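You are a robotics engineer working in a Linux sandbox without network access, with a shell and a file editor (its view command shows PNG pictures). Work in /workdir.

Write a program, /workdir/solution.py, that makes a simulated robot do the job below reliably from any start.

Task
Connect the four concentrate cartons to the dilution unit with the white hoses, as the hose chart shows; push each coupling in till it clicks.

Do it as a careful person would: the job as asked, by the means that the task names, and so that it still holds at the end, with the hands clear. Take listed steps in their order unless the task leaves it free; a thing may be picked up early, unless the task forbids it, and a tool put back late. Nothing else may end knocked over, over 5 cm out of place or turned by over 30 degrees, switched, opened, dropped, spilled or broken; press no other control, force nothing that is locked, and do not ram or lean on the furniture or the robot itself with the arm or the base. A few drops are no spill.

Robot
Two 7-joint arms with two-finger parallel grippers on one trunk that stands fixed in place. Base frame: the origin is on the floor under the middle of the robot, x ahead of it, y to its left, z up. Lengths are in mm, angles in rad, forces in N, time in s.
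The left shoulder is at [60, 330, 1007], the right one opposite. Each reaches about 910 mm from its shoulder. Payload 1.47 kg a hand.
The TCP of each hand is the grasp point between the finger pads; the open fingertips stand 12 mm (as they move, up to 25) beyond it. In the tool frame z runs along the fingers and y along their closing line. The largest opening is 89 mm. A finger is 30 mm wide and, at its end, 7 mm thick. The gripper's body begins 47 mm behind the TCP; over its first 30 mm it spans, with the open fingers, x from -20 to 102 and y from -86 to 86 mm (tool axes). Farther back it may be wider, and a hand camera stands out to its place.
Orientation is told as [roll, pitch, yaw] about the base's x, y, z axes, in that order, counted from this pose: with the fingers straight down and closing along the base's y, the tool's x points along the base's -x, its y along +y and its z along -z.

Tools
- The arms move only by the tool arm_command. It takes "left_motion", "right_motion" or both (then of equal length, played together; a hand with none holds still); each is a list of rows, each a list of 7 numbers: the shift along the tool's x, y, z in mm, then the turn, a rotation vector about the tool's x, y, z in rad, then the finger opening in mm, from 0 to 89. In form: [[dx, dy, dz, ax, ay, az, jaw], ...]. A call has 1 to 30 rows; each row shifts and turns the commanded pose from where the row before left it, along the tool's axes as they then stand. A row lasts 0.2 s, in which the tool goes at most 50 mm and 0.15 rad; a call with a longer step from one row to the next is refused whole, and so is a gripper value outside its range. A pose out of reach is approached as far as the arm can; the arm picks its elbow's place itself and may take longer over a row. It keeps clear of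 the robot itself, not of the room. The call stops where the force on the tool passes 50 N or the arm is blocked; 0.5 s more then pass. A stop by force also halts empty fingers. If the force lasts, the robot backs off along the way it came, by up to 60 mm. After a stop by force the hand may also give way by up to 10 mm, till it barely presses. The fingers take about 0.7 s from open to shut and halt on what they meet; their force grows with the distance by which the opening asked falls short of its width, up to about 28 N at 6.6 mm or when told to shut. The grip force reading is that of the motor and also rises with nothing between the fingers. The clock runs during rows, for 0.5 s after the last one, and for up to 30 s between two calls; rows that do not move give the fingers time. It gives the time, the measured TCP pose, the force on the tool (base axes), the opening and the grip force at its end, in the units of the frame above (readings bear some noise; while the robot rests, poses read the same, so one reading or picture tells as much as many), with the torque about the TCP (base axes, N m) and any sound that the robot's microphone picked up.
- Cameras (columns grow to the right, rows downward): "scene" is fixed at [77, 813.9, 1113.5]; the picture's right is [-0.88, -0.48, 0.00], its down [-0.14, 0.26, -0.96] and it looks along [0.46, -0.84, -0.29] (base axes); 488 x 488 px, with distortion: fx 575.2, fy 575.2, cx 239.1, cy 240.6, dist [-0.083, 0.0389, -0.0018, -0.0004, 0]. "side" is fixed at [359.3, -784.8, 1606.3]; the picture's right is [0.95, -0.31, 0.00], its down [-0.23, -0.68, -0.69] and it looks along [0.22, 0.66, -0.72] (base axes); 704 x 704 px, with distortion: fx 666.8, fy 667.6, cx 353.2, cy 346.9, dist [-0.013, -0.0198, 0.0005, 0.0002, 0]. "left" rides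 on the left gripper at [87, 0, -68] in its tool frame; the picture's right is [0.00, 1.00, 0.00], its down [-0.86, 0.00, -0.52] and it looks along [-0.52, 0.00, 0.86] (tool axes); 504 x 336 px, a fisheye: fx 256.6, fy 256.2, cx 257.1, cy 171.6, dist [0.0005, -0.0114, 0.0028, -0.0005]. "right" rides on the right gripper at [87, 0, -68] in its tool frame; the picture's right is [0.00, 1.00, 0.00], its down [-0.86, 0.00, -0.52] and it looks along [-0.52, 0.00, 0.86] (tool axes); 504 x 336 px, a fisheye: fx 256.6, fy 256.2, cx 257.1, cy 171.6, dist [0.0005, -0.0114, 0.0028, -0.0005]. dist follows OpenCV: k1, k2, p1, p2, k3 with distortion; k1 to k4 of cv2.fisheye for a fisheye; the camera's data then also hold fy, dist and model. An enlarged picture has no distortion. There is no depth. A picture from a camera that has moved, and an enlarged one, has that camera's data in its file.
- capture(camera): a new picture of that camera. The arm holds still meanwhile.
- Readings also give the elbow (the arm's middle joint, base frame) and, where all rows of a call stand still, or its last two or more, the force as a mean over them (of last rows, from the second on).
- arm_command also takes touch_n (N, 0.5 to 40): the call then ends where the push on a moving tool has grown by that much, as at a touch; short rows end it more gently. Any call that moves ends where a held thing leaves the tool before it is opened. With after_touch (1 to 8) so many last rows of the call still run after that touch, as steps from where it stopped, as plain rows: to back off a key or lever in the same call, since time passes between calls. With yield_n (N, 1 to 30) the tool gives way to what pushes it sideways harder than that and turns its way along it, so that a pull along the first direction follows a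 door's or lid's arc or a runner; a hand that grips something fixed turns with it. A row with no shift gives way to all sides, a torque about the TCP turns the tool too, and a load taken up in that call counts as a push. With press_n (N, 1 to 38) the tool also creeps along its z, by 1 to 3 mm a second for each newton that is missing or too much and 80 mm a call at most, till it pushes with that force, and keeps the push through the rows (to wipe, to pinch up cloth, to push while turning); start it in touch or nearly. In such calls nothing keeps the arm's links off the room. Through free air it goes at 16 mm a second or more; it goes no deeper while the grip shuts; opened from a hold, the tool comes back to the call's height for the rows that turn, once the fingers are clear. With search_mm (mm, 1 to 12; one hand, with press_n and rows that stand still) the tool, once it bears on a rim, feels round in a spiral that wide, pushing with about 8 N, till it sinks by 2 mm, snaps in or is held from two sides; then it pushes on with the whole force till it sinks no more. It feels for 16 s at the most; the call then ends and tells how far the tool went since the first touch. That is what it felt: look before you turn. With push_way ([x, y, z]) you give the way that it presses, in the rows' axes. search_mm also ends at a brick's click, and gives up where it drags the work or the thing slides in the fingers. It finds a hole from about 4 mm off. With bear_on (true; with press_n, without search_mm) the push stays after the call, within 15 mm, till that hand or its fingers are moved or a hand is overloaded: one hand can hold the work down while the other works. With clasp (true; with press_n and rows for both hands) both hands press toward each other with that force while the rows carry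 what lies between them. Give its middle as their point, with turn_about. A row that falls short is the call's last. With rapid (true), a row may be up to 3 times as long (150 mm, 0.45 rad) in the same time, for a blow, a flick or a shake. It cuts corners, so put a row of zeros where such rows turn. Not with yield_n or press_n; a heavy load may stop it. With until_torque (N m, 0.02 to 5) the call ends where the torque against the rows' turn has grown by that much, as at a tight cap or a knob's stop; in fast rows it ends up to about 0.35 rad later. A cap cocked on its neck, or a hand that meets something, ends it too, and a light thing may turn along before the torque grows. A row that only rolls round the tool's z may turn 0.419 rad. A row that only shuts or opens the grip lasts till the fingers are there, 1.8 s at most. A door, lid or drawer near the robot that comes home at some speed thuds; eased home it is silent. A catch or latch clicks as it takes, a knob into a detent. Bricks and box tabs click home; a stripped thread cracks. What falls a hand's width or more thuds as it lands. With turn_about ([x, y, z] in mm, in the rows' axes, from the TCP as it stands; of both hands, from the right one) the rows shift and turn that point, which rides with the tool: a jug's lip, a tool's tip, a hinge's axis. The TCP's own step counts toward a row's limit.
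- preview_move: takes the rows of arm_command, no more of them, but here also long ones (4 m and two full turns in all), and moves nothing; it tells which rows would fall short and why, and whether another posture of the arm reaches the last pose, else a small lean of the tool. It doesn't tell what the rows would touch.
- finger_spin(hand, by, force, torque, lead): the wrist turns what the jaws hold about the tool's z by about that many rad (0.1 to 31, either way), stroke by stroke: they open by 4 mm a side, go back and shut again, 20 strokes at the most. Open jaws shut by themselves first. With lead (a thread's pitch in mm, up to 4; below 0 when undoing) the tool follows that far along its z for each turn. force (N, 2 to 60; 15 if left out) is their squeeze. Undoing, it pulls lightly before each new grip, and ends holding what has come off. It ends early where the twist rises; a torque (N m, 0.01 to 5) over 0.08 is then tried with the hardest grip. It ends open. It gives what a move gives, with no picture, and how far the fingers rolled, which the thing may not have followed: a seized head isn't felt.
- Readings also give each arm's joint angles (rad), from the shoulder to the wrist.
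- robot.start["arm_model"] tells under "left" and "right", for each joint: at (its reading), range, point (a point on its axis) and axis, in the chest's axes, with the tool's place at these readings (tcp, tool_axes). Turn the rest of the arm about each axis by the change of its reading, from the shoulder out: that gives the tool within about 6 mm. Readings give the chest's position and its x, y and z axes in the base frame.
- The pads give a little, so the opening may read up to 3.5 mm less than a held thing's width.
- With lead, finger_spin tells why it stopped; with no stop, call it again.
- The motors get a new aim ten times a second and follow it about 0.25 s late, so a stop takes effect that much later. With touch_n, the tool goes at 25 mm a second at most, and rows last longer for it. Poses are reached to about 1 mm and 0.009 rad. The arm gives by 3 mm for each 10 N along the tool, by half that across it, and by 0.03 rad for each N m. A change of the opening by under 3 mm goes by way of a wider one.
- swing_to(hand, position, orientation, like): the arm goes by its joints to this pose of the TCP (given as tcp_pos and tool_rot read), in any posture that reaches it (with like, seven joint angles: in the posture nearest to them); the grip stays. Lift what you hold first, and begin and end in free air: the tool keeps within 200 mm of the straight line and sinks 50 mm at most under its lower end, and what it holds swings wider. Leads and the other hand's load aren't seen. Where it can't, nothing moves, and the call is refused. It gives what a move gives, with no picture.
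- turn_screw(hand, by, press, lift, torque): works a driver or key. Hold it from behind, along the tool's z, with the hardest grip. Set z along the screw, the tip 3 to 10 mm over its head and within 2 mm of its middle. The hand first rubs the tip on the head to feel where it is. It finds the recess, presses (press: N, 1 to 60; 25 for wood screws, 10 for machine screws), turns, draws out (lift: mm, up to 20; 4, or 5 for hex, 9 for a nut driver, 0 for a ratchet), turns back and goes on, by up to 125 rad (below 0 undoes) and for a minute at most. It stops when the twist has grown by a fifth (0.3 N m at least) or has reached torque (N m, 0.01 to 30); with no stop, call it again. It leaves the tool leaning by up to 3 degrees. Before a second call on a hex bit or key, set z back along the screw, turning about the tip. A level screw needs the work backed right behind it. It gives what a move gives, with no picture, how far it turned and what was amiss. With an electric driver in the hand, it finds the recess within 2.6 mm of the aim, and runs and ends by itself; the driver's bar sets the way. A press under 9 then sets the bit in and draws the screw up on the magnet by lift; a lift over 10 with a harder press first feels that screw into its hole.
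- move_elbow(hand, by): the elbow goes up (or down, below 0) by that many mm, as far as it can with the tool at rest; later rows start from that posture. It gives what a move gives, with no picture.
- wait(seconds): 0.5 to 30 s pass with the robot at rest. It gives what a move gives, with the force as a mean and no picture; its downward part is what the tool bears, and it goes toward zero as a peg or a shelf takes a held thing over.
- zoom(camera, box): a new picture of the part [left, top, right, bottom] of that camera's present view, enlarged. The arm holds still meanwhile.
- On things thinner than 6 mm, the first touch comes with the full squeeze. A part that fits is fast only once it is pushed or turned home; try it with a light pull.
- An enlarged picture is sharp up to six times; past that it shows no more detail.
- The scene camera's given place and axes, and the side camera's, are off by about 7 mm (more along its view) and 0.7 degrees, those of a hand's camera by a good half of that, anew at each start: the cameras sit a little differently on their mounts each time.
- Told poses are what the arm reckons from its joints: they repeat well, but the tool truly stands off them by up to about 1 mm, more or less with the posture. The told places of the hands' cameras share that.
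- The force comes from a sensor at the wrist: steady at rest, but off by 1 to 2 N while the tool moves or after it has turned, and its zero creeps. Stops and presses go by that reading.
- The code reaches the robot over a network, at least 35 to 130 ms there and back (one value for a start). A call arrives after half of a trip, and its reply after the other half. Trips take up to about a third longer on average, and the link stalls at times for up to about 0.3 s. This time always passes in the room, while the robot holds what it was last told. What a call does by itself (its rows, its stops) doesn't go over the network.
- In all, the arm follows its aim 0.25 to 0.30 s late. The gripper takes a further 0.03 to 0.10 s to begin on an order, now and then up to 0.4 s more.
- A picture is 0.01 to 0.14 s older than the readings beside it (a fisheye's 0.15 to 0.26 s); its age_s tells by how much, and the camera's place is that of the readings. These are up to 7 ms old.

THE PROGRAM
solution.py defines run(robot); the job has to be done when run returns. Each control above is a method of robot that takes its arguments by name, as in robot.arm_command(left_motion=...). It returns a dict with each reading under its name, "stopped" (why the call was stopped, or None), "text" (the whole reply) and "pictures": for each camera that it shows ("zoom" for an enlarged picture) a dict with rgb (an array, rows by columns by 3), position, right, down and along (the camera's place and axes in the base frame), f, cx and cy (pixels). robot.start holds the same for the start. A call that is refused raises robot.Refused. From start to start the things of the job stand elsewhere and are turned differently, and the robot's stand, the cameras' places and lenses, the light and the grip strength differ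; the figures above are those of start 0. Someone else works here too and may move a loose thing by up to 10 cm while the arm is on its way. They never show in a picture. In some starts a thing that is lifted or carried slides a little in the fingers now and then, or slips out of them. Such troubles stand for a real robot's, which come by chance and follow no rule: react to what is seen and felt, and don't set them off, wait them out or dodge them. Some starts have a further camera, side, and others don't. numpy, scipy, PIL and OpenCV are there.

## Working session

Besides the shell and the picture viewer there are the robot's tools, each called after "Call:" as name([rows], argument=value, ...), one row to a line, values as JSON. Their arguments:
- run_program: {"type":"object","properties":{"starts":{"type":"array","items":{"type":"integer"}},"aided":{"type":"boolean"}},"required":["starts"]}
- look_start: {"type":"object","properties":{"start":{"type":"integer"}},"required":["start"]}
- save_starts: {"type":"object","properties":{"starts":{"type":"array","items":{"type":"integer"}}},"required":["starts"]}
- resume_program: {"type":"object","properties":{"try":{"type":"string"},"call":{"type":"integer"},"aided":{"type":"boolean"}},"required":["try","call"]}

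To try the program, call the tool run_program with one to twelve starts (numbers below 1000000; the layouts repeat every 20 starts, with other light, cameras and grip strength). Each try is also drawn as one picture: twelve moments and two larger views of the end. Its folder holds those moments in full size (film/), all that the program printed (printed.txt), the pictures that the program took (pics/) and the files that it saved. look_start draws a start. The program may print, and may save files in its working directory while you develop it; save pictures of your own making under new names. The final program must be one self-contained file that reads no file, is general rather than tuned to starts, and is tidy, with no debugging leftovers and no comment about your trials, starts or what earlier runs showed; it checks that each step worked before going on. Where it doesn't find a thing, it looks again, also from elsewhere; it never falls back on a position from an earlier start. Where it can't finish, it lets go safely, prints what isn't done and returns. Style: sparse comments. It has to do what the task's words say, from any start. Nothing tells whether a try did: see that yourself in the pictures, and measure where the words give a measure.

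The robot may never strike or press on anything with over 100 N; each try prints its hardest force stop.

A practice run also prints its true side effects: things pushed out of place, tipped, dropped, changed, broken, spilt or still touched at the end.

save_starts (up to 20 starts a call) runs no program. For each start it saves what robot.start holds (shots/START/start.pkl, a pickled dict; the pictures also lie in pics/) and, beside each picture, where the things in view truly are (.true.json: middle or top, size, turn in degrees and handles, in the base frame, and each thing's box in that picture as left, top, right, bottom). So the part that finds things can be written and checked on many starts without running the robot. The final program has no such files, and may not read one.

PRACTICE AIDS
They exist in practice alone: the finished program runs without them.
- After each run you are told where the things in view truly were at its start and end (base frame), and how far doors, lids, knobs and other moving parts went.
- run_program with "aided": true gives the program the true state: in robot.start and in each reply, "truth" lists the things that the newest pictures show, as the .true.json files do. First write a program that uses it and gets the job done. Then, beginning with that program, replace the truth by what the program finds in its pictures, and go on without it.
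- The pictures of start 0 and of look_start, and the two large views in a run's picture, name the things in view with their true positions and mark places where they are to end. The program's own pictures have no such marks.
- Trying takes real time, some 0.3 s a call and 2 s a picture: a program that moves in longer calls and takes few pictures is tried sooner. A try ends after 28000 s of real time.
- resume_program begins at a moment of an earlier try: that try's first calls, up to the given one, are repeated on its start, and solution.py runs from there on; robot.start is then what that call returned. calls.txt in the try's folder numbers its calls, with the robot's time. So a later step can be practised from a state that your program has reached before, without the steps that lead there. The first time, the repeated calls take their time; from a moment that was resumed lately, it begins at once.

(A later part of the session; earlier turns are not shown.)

```bash
cd /workdir && wc -l src/*.py && cat src/e_arms.py src/f_job.py
```

```text
  147 src/a_head.py
  147 src/b_board.py
  201 src/c_hoses.py
  107 src/d_grasp.py
  164 src/e_arms.py
  465 src/f_job.py
 1231 total
# ---------------------------------------------------------------- moving and looking

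OPEN = 89.0
SHOULDER = np.array([60.0, 330.0, 1007.0])
ARM_LENGTH, WRIST_OFFSET, HAND_LENGTH = 632.0, 76.0, 247.0


def wrist_room(hand, inward, poses):
    """The least angle between a wrist and its stop, which lies where the hand points along the arm."""
    x, y, z = np.array([position - HAND_LENGTH * axes[:, 2] - SHOULDER * [1, HANDS[hand], 1]
                        for position, axes in poses]).T
    if np.hypot(np.hypot(x, y) - WRIST_OFFSET, z).max() > ARM_LENGTH:
        return -np.inf
    yaws = np.array([np.arctan2(-axes[0, 1], axes[1, 1]) for _, axes in poses])
    return min((yaws - np.arctan2(y, x)) * HANDS[hand] * (-1 if inward else 1))


class Arms:
    """Moves one hand at a time through (position, axes) poses, while the other one is parked."""

    def __init__(self, robot):
        self.robot = robot
        self.state = robot.wait(seconds=0.5)
        self.hand = "left"
        self.jaw = OPEN
        self.mount = {hand: np.zeros(6) for hand in HANDS}
        self.gain = {hand: np.ones(3) for hand in HANDS}
        self.heard = set()

    @property
    def position(self):
        return np.array(self.state[self.hand + "_tcp_pos"], float)

    @property
    def axes(self):
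        return rotation_of(self.state[self.hand + "_tool_rot"])

    @property
    def joints(self):
        return [float(angle) for angle in self.state[self.hand + "_joint angles"]]

    @property
    def inward(self):
        """Whether the wrist is on that side of its stop from which it turns toward the other arm."""
        return self.joints[6] > 0

    @property
    def width(self):
        return float(self.state[self.hand + "_width"])

    @property
    def holding(self):
        return self.jaw == 0 and self.width > 1.5

    def steps(self, poses, pace, turn_pace=0.14, ease=1):
        """Tool-frame steps through the poses; changes of speed are spread over `ease` steps."""
        path = [(self.position, self.axes)]
        for goal, goal_axes in poses:
            position, axes = path[-1]
            turn = turn_between(axes, goal_axes)
            count = int(max(np.linalg.norm(goal - position) / pace, np.linalg.norm(turn) / turn_pace)) + 1
            path += [(position + share * (goal - position), axes @ Rotation.from_rotvec(share * turn).as_matrix())
                     for share in np.arange(1, count + 1) / count]
        positions, frames = zip(*(path + path[-1:] * (ease - 1)))
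        shifts = lfilter(np.ones(ease), ease, np.diff(positions, axis=0), axis=0)
        return [np.r_[a.T @ shift, turn_between(a, b)] for shift, a, b in zip(shifts, frames, frames[1:])]

    def motion(self, steps):
        return {self.hand + "_motion": [[*map(float, step), float(self.jaw)] for step in steps]}

    def reaches(self, poses):
        try:
            reply = self.robot.preview_move(**self.motion(self.steps(poses, 400.0, 1.0)))
        except self.robot.Refused:
            return False
        return "fall short" not in reply["text"]

    def command(self, steps, **options):
        for first in range(0, len(steps), 30):
            self.state = self.robot.arm_command(**self.motion(steps[first:first + 30]), **options)
            self.heard.update(re.findall("[a-z]+", str(self.state.get("heard", ""))))
            if self.state["stopped"] or "out of reach" in self.state["text"]:
                break
        return self.state["stopped"]

    def move(self, *poses, pace=45.0, ease=1, jaw=None, within=8.0, **options):
        """Goes through the poses at `pace` mm a row and comes to rest at the last."""
        self.jaw = self.jaw if jaw is None else jaw
        for _ in range(3):
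            points = np.array([self.position] + [position for position, _ in poses])
            stopped = self.command(self.steps(poses, pace, ease=ease) + [np.zeros(6)], **options)
            if stopped:
                raise Trouble(stopped)
            gaps = np.linalg.norm(points - self.position, axis=1)
            twist = np.linalg.norm(turn_between(self.axes, poses[-1][1]))
            if gaps[-1] < within and twist < 0.03 + within / 500:
                return
            poses = poses[np.argmin(gaps[:-1] + gaps[1:] - np.linalg.norm(np.diff(points, axis=0), axis=1)):]
        if gaps[-1] > 8 or twist > 0.06:
            raise Trouble(f"the {self.hand} hand fell short of its goal")

    def feel(self, shift, force, pace=4.0):
        """Goes straight by `shift`; True if the hand met something on the way."""
        steps = self.steps([(self.position + shift, self.axes)], pace)
        return bool(self.command(steps, touch_n=force))

    def press(self, way, force, **options):
        self.command([np.zeros(6)] * 6, press_n=force, push_way=(way @ self.axes).tolist(), **options)

    def grip(self, jaw):
        self.jaw = jaw
        self.command([np.zeros(6)])

    def swing(self, position, orientation, like):
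        with suppress(self.robot.Refused):
            self.state = self.robot.swing_to(hand=self.hand, position=position.tolist(),
                                             orientation=list(orientation), like=like)

    def straighten(self):
        """In free air, swings the elbow back from wherever a joint's limit has pushed it."""
        first, second, third, fourth, _, sixth, seventh = self.joints
        if abs(third) > 0.35:
            self.swing(self.position, self.state[self.hand + "_tool_rot"],
                       [wrap(first + third), float(second * np.cos(third)), 0.0, fourth, 0.0, sixth, seventh])

    def park(self, inward=False):
        side = HANDS[self.hand]
        position, yaws = np.array([340.0, side * 470, 1100.0]), {False: side * 0.68, True: side * 0.24}
        self.move((position, leaning(yaws[self.inward], 0)))
        if self.inward != inward or abs(self.joints[2]) > 0.35:
            self.swing(position, [0.0, 0.0, yaws[inward]], [-0.46, -0.6, 0.0, 2.2, 0.0, 1.55, 2.9 if inward else -2.9])

    def use(self, hand, inward=False):
        if hand != self.hand:
            self.park()
            self.hand = hand
        if inward != self.inward:
            self.park(inward)

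    def get_ready(self, poses):
        """Takes a hand, and a side of its wrist's stop, that can go through the poses; False if none can."""
        for hand in HANDS:
            rooms = [wrist_room(hand, inward, poses) for inward in (False, True)]
            if max(rooms) > -0.65:
                self.use(hand, bool(rooms[0] < min(-0.35, rooms[1])))
                if self.reaches(poses):
                    return True
        return False

    def view(self, picture):
        return View(picture, self.mount[self.hand], self.gain[self.hand])

    def look(self):
        """A picture taken once the arm has settled, for pictures are older than their poses."""
        self.state = self.robot.wait(seconds=0.8)
        return self.view(self.robot.capture(camera=self.hand)["pictures"][self.hand])

    def zoom(self, whole, points):
        """An enlarged picture of that part of the present view `whole` which holds the points."""
        pixels = np.clip(whole.project(points), 0, whole.size)
        box = [int(v) for v in (*pixels.min(axis=0), *pixels.max(axis=0))]
        return self.view(self.robot.zoom(camera=self.hand, box=box)["pictures"]["zoom"])


# ---------------------------------------------------------------- the job

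CLICKS = {"snap", "click"}
WAIT_OUT, WAIT_ASIDE = 85.0, 48.0
DRAG_LIFT, FREE_LIFT, HOVER = 14.0, 355.0, 75.0
# Where the camera hand stands for a survey: out from the board, to the side, over the table.
HIGH_STANDS = ((205, 0, 420), (150, -70, 380), (230, 70, 380))
LOW_STANDS = ((170, 140, 260), (170, -140, 260), (130, 0, 200))


def corners(middle, half):
    return middle + half * np.array([[-1, -1, 0], [-1, 1, 0], [1, -1, 0], [1, 1, 0]])


def touches(coupling, other):
    """Whether the hose of `coupling` meets the coupling `other` or its leg."""
    hose = np.concatenate([outline(end)[:, :2] for end in (coupling, coupling.mate) if end])
    return cKDTree(hose).query(outline(other)[:, :2])[0].min() < 5


class Job:
    """Lays one hose after the other before its left socket, then plugs in its two ends."""

    def __init__(self, robot):
        self.arms = Arms(robot)
        self.mishaps = (Trouble, robot.Refused)
        self.board = None
        self.pairs = []
        self.clicked, self.plugged = set(), set()
        self.focus = None
        self.others = []
        self.tried = []
        self.failures = self.clearings = 0

    def left_of(self, *couplings):
        return np.mean([self.board.local(coupling.middle)[1] for coupling in couplings if coupling])

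    # Getting the bearings

    def search_board(self):
        self.arms.use("right")
        for y, yaw, lean in ((-230, 0, 0.5), (-230, 0, 0.2), (0, 0.3, 0.5), (-400, -0.4, 0.5), (50, 0.8, 0.4)):
            self.arms.move((np.array([360.0, y, 1080.0]), leaning(yaw, lean)), jaw=OPEN)
            self.board = find_board(self.arms.look())
            if self.board:
                return
        raise Trouble("the sockets are nowhere to be seen")

    def look_from(self, out, left, height, yaw, lean):
        pose = self.board.place(out, left, height), leaning(self.board.yaw + yaw, lean)
        self.arms.move(pose, jaw=OPEN, within=np.inf)
        if height > 300:
            self.arms.straighten()
        return self.arms.look()

    def calibrate(self, left, yaw, trust):
        """Finds the working hand's camera mount and colour cast from views of the sockets."""
        arms, sightings = self.arms, []
        for out, aside, height, turn, lean in ((130, 70, 140, -0.5, 0.4), (85, 0, 130, 0, 0.2),
                                               (130, -70, 140, 0.5, 0.4), (210, 0, 320, 0, 0.65)):
            view = self.look_from(out, left + aside, height, yaw + turn, lean)
            sightings.append((view.picture, spot_rings(view, self.board, 22)))
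        if sum(len(rings) >= 3 for _, rings in sightings) < 3:
            raise Trouble("too few sockets show to measure the board")
        arms.mount[arms.hand], board, error = fit_mount(sightings, self.board, trust)
        if error > 1.5:
            raise Trouble("the views of the board disagree")
        picture, rings = max(sightings[:3], key=lambda sighting: len(sighting[1]))
        arms.gain[arms.hand] = white_gain(View(picture, arms.mount[arms.hand]), board, rings)
        return board

    def touch_table(self):
        arms, board = self.arms, self.board
        arms.move((board.place(110, 60, FINGER_REACH + 25), leaning(board.yaw - 0.3, 0)), jaw=20)
        if not arms.feel(-50 * UP, 3, pace=3):
            raise Trouble("the table is not where it seems")
        board.foot[2] = arms.position[2] - FINGER_REACH
        self.rise()

    def get_bearings(self):
        self.search_board()
        self.touch_table()
        self.board = self.calibrate(60, -0.2, [0, 0, 3, 0])
        for stand in ((210, 0, 320, 0, 0.7), (160, 60, 290, -0.1, 0.8), (200, -60, 380, 0, 0.6)):
            chart = read_chart(self.look_from(*stand), self.board)
            if chart:
                break
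        else:
            raise Trouble("the hose chart cannot be read")
        self.pairs = sorted((tuple(sorted(pair)) for pair in chart), reverse=True)
        self.arms.use("left")
        self.calibrate(250, -0.35, [0.5, 0.5, 0.5, 200])

    # Finding hoses and holds

    def stands(self):
        """After each failure the first look is from elsewhere, which shifts glare and shadows."""
        return HIGH_STANDS[self.failures % len(HIGH_STANDS)], *LOW_STANDS

    def survey(self, left, stand):
        """The loose couplings, with their legs, on the stretch of table round `left`."""
        arms, board = self.arms, self.board
        out, aside, height = stand
        y = board.place(out, left, 0)[1]
        arms.use("left" if y + aside + (90 if arms.hand == "left" else -90) > 0 else "right")
        whole = self.look_from(out, left + aside + np.clip(y, -300, 300) - y, height, 0, -0.1)
        region = corners(board.place(155, left, 0), np.array([245, 270, 0]))
        wide = arms.zoom(whole, region)
        places = orange_places(wide, board, region[0], region[-1])
        if not len(places):
            return []
        low, high = places.min(axis=0) - 45, places.max(axis=0) + 45
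        near = arms.zoom(whole, corners((low + high) / 2, np.maximum((high - low) / 2, 150)))
        couplings = find_couplings(near, board, low, high)
        trace_hoses(wide, board, couplings, region[0], region[-1])
        return couplings

    def find_loose(self):
        stretches = [self.focus] * (self.focus is not None) + [440, 60, -320]
        for stand, left in itertools.product(self.stands(), stretches):
            couplings = self.survey(left, stand)
            if couplings:
                return couplings
        raise Trouble("no loose hose is in sight")

    def plugged_discs(self, free_end):
        discs = [np.zeros((0, 3))]
        for pair in self.pairs:
            seated = self.plugged.intersection(pair)
            bend = SOCKETS[list(pair)].mean() if len(seated) == 2 else self.board.local(free_end.leg[-1])[1]
            discs += [plugged_outline(self.board, index, bend) for index in seated]
        return np.concatenate(discs)

    def grasps(self, ends, couplings, lift=DRAG_LIFT):
        """The holds on any of `ends`, the best first."""
        grasps = []
        for end in ends:
            fixed = self.plugged_discs(end)
            raised = np.abs(self.board.local(fixed)[:, 0] - 66) < 36
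            discs = [fixed[~raised]] + [outline(other) for other in couplings if other is not end]
            grasps += grasps_of(end, np.concatenate(discs), fixed[raised], self.board)
        return sorted(grasps, key=lambda grasp: self.drawback(grasp, lift))

    def drawback(self, grasp, lift=DRAG_LIFT):
        """A hose is best dragged by a coupling, and best lifted near its bend, where it cannot hook others."""
        repeats = sum(np.linalg.norm(grasp.point - old.point) < 25 and abs(grasp.setback - old.setback) < 15
                      for old in self.tried)
        if lift == DRAG_LIFT:
            place = 25 * (not grasp.on_body) + 0.2 * grasp.setback
        else:
            place = 25 + 0.6 * abs(grasp.setback - 140)
        return place + 25 * max(3 - grasp.gaps.min(), 0) + 0.4 * np.linalg.norm(grasp.sidestep) + 45 * repeats

    def descent(self, grasp):
        return [grasp.approach(self.board.table + height) for height in (HOVER, 0)]

    def plugging_grasp(self, coupling, couplings, index):
        """A hold, with the hand ready for it, by which a coupling can be plugged in as it lies; or None."""
        home = self.board.place(20, SOCKETS[index], SOCKET_HEIGHT + 20), leaning(self.board.yaw, LEAN)
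< truncated lines 332-353 >
...yaw - grasp.yaw)) < 0.3:
                    grasp.point, grasp.yaw = seen.along(-grasp.setback), seen.yaw
                    return
            if view.read(view.orange, grasp.coupling.along(np.arange(-10, 20, 2))).mean() > 0.2:
                return
        else:
            shifts = np.arange(-6, 6.1, 0.5)[:, None] * leftward(grasp.yaw)
            lines = grasp.point + shifts[:, None] + np.arange(-14, 15, 2)[:, None] * heading(grasp.yaw)
            fits = hose_evidence(view, self.board, low, high)(lines[..., :2].reshape(-1, 2), grasp.yaw)
            fits = ndimage.gaussian_filter1d(fits.reshape(len(shifts), -1).mean(axis=1), 2)
            if fits.max() > 0.5:
                grasp.point = grasp.point + shifts[fits.argmax()]
                return
        raise Trouble("the hose is not where it was")

    def pick(self, grasp):
        arms, table = self.arms, self.board.table
        self.tried.append(grasp)
        arms.move(grasp.approach(table + HOVER), jaw=grasp.opening)
        self.aim(grasp)
        arms.move(grasp.approach(table + 66), grasp.approach(table + 22), grasp.approach(table + 22, aside=False),
                  pace=15, within=1.0)
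        arms.feel(-26.5 * UP, 7 if grasp.sidestep.any() else 3, pace=2.5)
        height = arms.position[2] - grasp.approach(table)[0][2]
        if height > 3.5:
            raise Trouble("the fingers did not get down to the table")
        arms.move((arms.position + max(1.2 if grasp.on_body else 0.6, -2 - height) * UP, arms.axes))
        arms.grip(0)
        if not -3.5 < arms.width - grasp.width < grasp.width / 4:
            arms.grip(grasp.opening)
            raise Trouble("the fingers did not close on the part alone")

    def let_go(self):
        """Lays down whatever is held, in front of the board, and lifts the hand."""
        arms, board = self.arms, self.board
        if arms.holding:
            out, left, height = board.local(arms.position)
            with suppress(Trouble):
                if height > FINGER_REACH + 25:
                    arms.move(*[(board.place(max(out, 75), left, z), arms.axes) for z in (height, FINGER_REACH + 25)],
                              pace=20)
                arms.feel((FINGER_REACH + 4 - board.local(arms.position)[2]) * UP, 3)
        if arms.jaw == 0:
            arms.grip(arms.width + 14)
        self.rise()

    def carry_path(self, grasp, left, lift, tethered):
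        """Poses that lay a held hose down at `left`, with its coupling facing the board."""
        board, coupling = self.board, grasp.coupling

        def stop(out, along, height, yaw=board.yaw + 0.12):
            return grasp.pose(board.place(out, along, 0), yaw, board.table + height)

        now, end = board.local(grasp.point + grasp.sidestep)[1], WAIT_OUT + grasp.setback
        if tethered:
            stops = [stop(min(end - back, 165), along, lift) for back, along in ((0, now), (0, left), (20, left))]
        elif lift == DRAG_LIFT:
            stops = [stop(end + 30, now, lift), stop(end + 30, left - 12, lift), stop(end, left, lift)]
        else:
            # The hose rises over its ends without sweeping them round, and they are drawn flat as they land.
            hang = max(WAIT_OUT - 40 * (not coupling.mate), min(grasp.setback + 10, 125))
            stops = [stop(hang, self.left_of(coupling, coupling.mate), lift, grasp.yaw), stop(hang, left, lift),
                     stop(max(hang + 45, end - 50), left, lift / 2), stop(end + 30, left, DRAG_LIFT),
                     stop(end, left, DRAG_LIFT)]
        return [grasp.approach(board.table + min(lift, 40))] + stops

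    def shift(self, options, tethered=False):
        """Carries out the first (grasp, left, lift) that a hand reaches, or a part of its way."""
        arms, board = self.arms, self.board
        manner = {"pace": 3, "touch_n": 5} if tethered else {"pace": 30, "ease": 6}
        for grasp, goal, lift in options[:16]:
            now = board.local(grasp.point)[1]
            for left in np.linspace(goal, now, int(abs(goal - now) / 60) + 1, endpoint=False):
                if arms.get_ready(self.descent(grasp) + self.carry_path(grasp, left, lift, tethered)):
                    self.pick(grasp)
                    try:
                        arms.move(*self.carry_path(grasp, left, lift, tethered), **manner)
                    finally:
                        self.focus = board.local(arms.position)[1] + 90
                    self.let_go()
                    return
        raise Trouble("no hand can take hold of the hose")

    def socket_in(self, view, index):
        """Where along the board a socket shows from close by."""
        rings = spot_rings(view, self.board, 6, likeness=0.7)
        if index not in rings:
            return SOCKETS[index]
        return self.board.local(view.on_plane(rings[index], self.board.foot, self.board.inward))[1]

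    def push_home(self, touching):
        """Pushes the held coupling in, searching if it stops at `touching`, the face; True at a click."""
        arms, inward = self.arms, self.board.inward
        arms.heard -= CLICKS
        arms.feel(touching - arms.position + 18 * inward, 5, pace=2.5)
        entered = (arms.position - touching) @ inward > 5
        for options in [{}] * int(entered) + [{"search_mm": 7}, {"search_mm": 11}]:
            if arms.holding and not arms.heard & CLICKS:
                arms.press(inward, 26, **options)
        return bool(arms.heard & CLICKS)

    def insert(self, index, middle):
        """Plugs in the coupling whose middle is held at `middle` in the tool's frame."""
        arms, board = self.arms, self.board
        view = arms.look()
        hole = board.place(0, self.socket_in(view, index), SOCKET_HEIGHT)
        pitch = held_pitch(view, arms.position + arms.axes @ middle, board.yaw)
        if abs(pitch) > 0.6:
            arms.move((arms.position - 15 * board.inward, leaning(board.yaw, LEAN - np.clip(pitch, -0.3, 0.3))))
            raise Trouble("the coupling has tipped in the fingers")
        pitch *= abs(pitch) > 0.05
        undone = np.clip(pitch, -0.3, 0.1)
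        axes = leaning(board.yaw, LEAN - undone)
        touching = hole - axes @ middle - STEM_TIP * (np.cos(pitch - undone) * board.inward + np.sin(pitch - undone) * UP)
        arms.move(*[(touching - back * board.inward + up * UP, axes) for back, up in ((33, 25), (22, 0), (7, 0))],
                  pace=20, within=0.7)
        if self.push_home(touching):
            return
        if arms.holding and arms.feel(-18 * board.inward, 4, pace=2):
            # It sticks askew in the hole; a fresh grip lets it straighten.
            axes = leaning(board.yaw, LEAN)
            touching = hole - axes @ middle - STEM_TIP * board.inward
            arms.grip(26)
            arms.move((touching + 9 * board.inward, axes), pace=10, within=0.7)
            arms.grip(0)
            if arms.holding and self.push_home(touching):
                return
        raise Trouble("the coupling did not click")

    def plug(self, grasp, index):
        """Picks a coupling up, carries it over the plugged ones and pushes it into its socket."""
        arms, board = self.arms, self.board
        self.pick(grasp)
        out, left, height = board.local(arms.position + 1.3 * grasp.sidestep)
        axes, high = leaning(board.yaw, LEAN), height - BODY_RADIUS + SOCKET_HEIGHT + 25
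        middle = ((grasp.setback + PAD_REACH * np.sin(LEAN)) * board.inward + (BODY_RADIUS - height) * UP) @ axes
        front, aside = grasp.setback + 68, SOCKETS[index] + np.copysign(80, left + 40 - SOCKETS[index])
        arms.move((board.place(out, left, height + 3), arms.axes), (board.place(max(out, front), left, high), arms.axes),
                  (board.place(front, aside, high), axes), pace=22)
        self.insert(index, middle)
        self.tried.clear()
        self.clicked.add(index)
        self.plugged.add(index)
        arms.grip(28)
        arms.move((arms.position - 8 * board.inward, arms.axes),
                  (board.place(front - 25, SOCKETS[index], high + 20), axes), pace=20)

    # Steps of the job

    def lift_for(self, end, couplings, goal):
        """A hose is dragged if it can trail freely behind the held end, else it is lifted clear."""
        if not end.is_right or (self.left_of(end) < goal and self.left_of(end.mate) < goal + 35):
            return FREE_LIFT
        others = [other for other in couplings if other not in (end, end.mate)]
        hindered = any(touches(end, other) or goal < self.left_of(other) < self.left_of(end) for other in others)
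        return FREE_LIFT if hindered else DRAG_LIFT

    def bring_hose(self, couplings, spot):
        """Moves the handiest hose so that its right end lies at `spot`."""
        def cost(grasp):
            end = grasp.coupling
            way = abs(self.left_of(end, end.mate) - spot)
            return self.drawback(grasp, lifts[end]) + way + 20 * (not end.is_right) + 65 * (not end.mate)

        lifts = {end: self.lift_for(end, couplings, spot) for end in couplings}
        self.shift([(grasp, spot + 30 * (not grasp.coupling.is_right), lifts[grasp.coupling])
                    for grasp in sorted(self.grasps(couplings, couplings), key=cost)])

    def start_hose(self, index):
        """Plugs in a hose's left end if the hose lies ready and alone, else works toward that."""
        couplings, spot = self.find_loose(), SOCKETS[index] - WAIT_ASIDE
        right = next((end for end in couplings if end.is_right and -25 < self.left_of(end) - spot < 20
                      and 45 < self.board.local(end.middle)[0] < 160 and abs(wrap(end.yaw - self.board.yaw)) < 0.7), None)
        if not right:
            self.bring_hose(couplings, spot)
            return
        others = [other for other in couplings if other not in (right, right.mate)]
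        strays = [other for other in others if touches(right, other) or self.left_of(other) < spot + 110]
        if strays and self.clearings < 4:
            self.clearings += 1
            self.shift([(grasp, max(spot + 280, 290), FREE_LIFT) for grasp in self.grasps(strays, couplings, FREE_LIFT)])
        elif grasp := self.plugging_grasp(right.mate, couplings, index):
            self.others = [other.middle for other in others]
            self.plug(grasp, index)
        else:
            self.shift([(grasp, spot + 110, DRAG_LIFT) for grasp in self.grasps([right.mate], couplings)])
        self.focus = spot + 90

    def find_free_end(self, anchor, target):
        """The loose end of the hose that is plugged into socket `anchor`, and all couplings round it."""
        board = self.board
        between = board.place(WAIT_OUT, (SOCKETS[anchor] + SOCKETS[target]) / 2, 0)
        for stand, left in itertools.product(self.stands(), (SOCKETS[anchor] - 20, SOCKETS[target] + 40)):
            couplings = self.survey(left, stand)
            ends = [end for end in couplings if not end.mate
                    and np.linalg.norm(end.leg[-1] - board.place(150, SOCKETS[anchor], 0)) < HOSE_LENGTH / 2 + 50
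                    and all(np.linalg.norm(end.middle - other) > 15 for other in self.others)]
            if ends:
                return min(ends, key=lambda end: np.linalg.norm(end.middle - between)), couplings
        self.check_sockets()
        raise Trouble("the hose's free end does not show")

    def finish_hose(self, anchor, target):
        """Plugs in the free end of the hose in socket `anchor`, or moves it to where that can be done."""
        end, couplings = self.find_free_end(anchor, target)
        if grasp := self.plugging_grasp(end, couplings, target):
            self.plug(grasp, target)
            self.focus = min([self.board.local(other)[1] + 170 for other in self.others] + [440])
            self.clearings = 0
            return
        beside = SOCKETS[anchor] + np.copysign(WAIT_ASIDE, anchor - target)
        self.shift([(grasp, self.open_spot(grasp) if grasp.setback < 70 else beside, DRAG_LIFT)
                    for grasp in self.grasps([end], couplings)], tethered=True)

    def open_spot(self, grasp):
        """The nearest place along the board with room for the fingers, short of crossing a plugged hose."""
        left, taken = self.board.local(grasp.point + grasp.sidestep)[1], SOCKETS[list(self.plugged)]
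        return np.median([taken[taken < left].max(initial=-np.inf) + WAIT_ASIDE, left,
                          taken[taken > left].min(initial=np.inf) - WAIT_ASIDE])

    def advance(self):
        """Takes the next step, first of all for a hose that is plugged in at one end."""
        first, second = min(self.unfinished(), key=self.plugged.isdisjoint)
        if self.plugged.isdisjoint((first, second)):
            self.start_hose(first)
        else:
            self.finish_hose(*((first, second) if first in self.plugged else (second, first)))

    def recover(self, mishap):
        print("Trying again:", mishap)
        self.failures += 1
        if self.board:
            with suppress(*self.mishaps):
                self.let_go()

    def check_sockets(self):
        """Counts those couplings as plugged in that have clicked and still show in their sockets."""
        arms, board, seen = self.arms, self.board, set()
        arms.use("right")
        for left in (130, -130):
            view = self.look_from(130, left + 40 * (self.failures % 3 - 1), 260, 0, 0.1)
            bodies = board.place(np.arange(8, 25, 4), SOCKETS[:, None], SOCKET_HEIGHT)
            shown = view.read(view.orange, bodies) * view.sees(bodies)
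            seen.update(np.flatnonzero(shown.mean(axis=1) > 0.65).tolist())
        self.plugged = self.clicked & seen
        arms.heard.clear()

    def unfinished(self):
        return [pair for pair in self.pairs if not set(pair) <= self.plugged]

    def work(self):
        for _ in range(3):
            try:
                self.get_bearings()
                break
            except self.mishaps as mishap:
                self.recover(mishap)
        else:
            raise Trouble("the board and its chart could not be measured")
        for _ in range(100):
            try:
                self.advance()
                if "pop" in self.arms.heard or not self.unfinished():
                    self.check_sockets()
            except self.mishaps as mishap:
                self.recover(mishap)
            if not self.unfinished():
                return
        raise Trouble("the hoses could not all be connected")


def run(robot):
    job = Job(robot)
    try:
        job.work()
    except job.mishaps as mishap:
        print("Giving up:", mishap)
    with suppress(*job.mishaps):
        if job.board:
            job.let_go()
        job.arms.park()
    for first, second in job.unfinished():
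        print(f"Not connected: {SOCKET_NAMES[first]} and {SOCKET_NAMES[second]}")
    if not job.pairs:
        print("No hose is connected")
```

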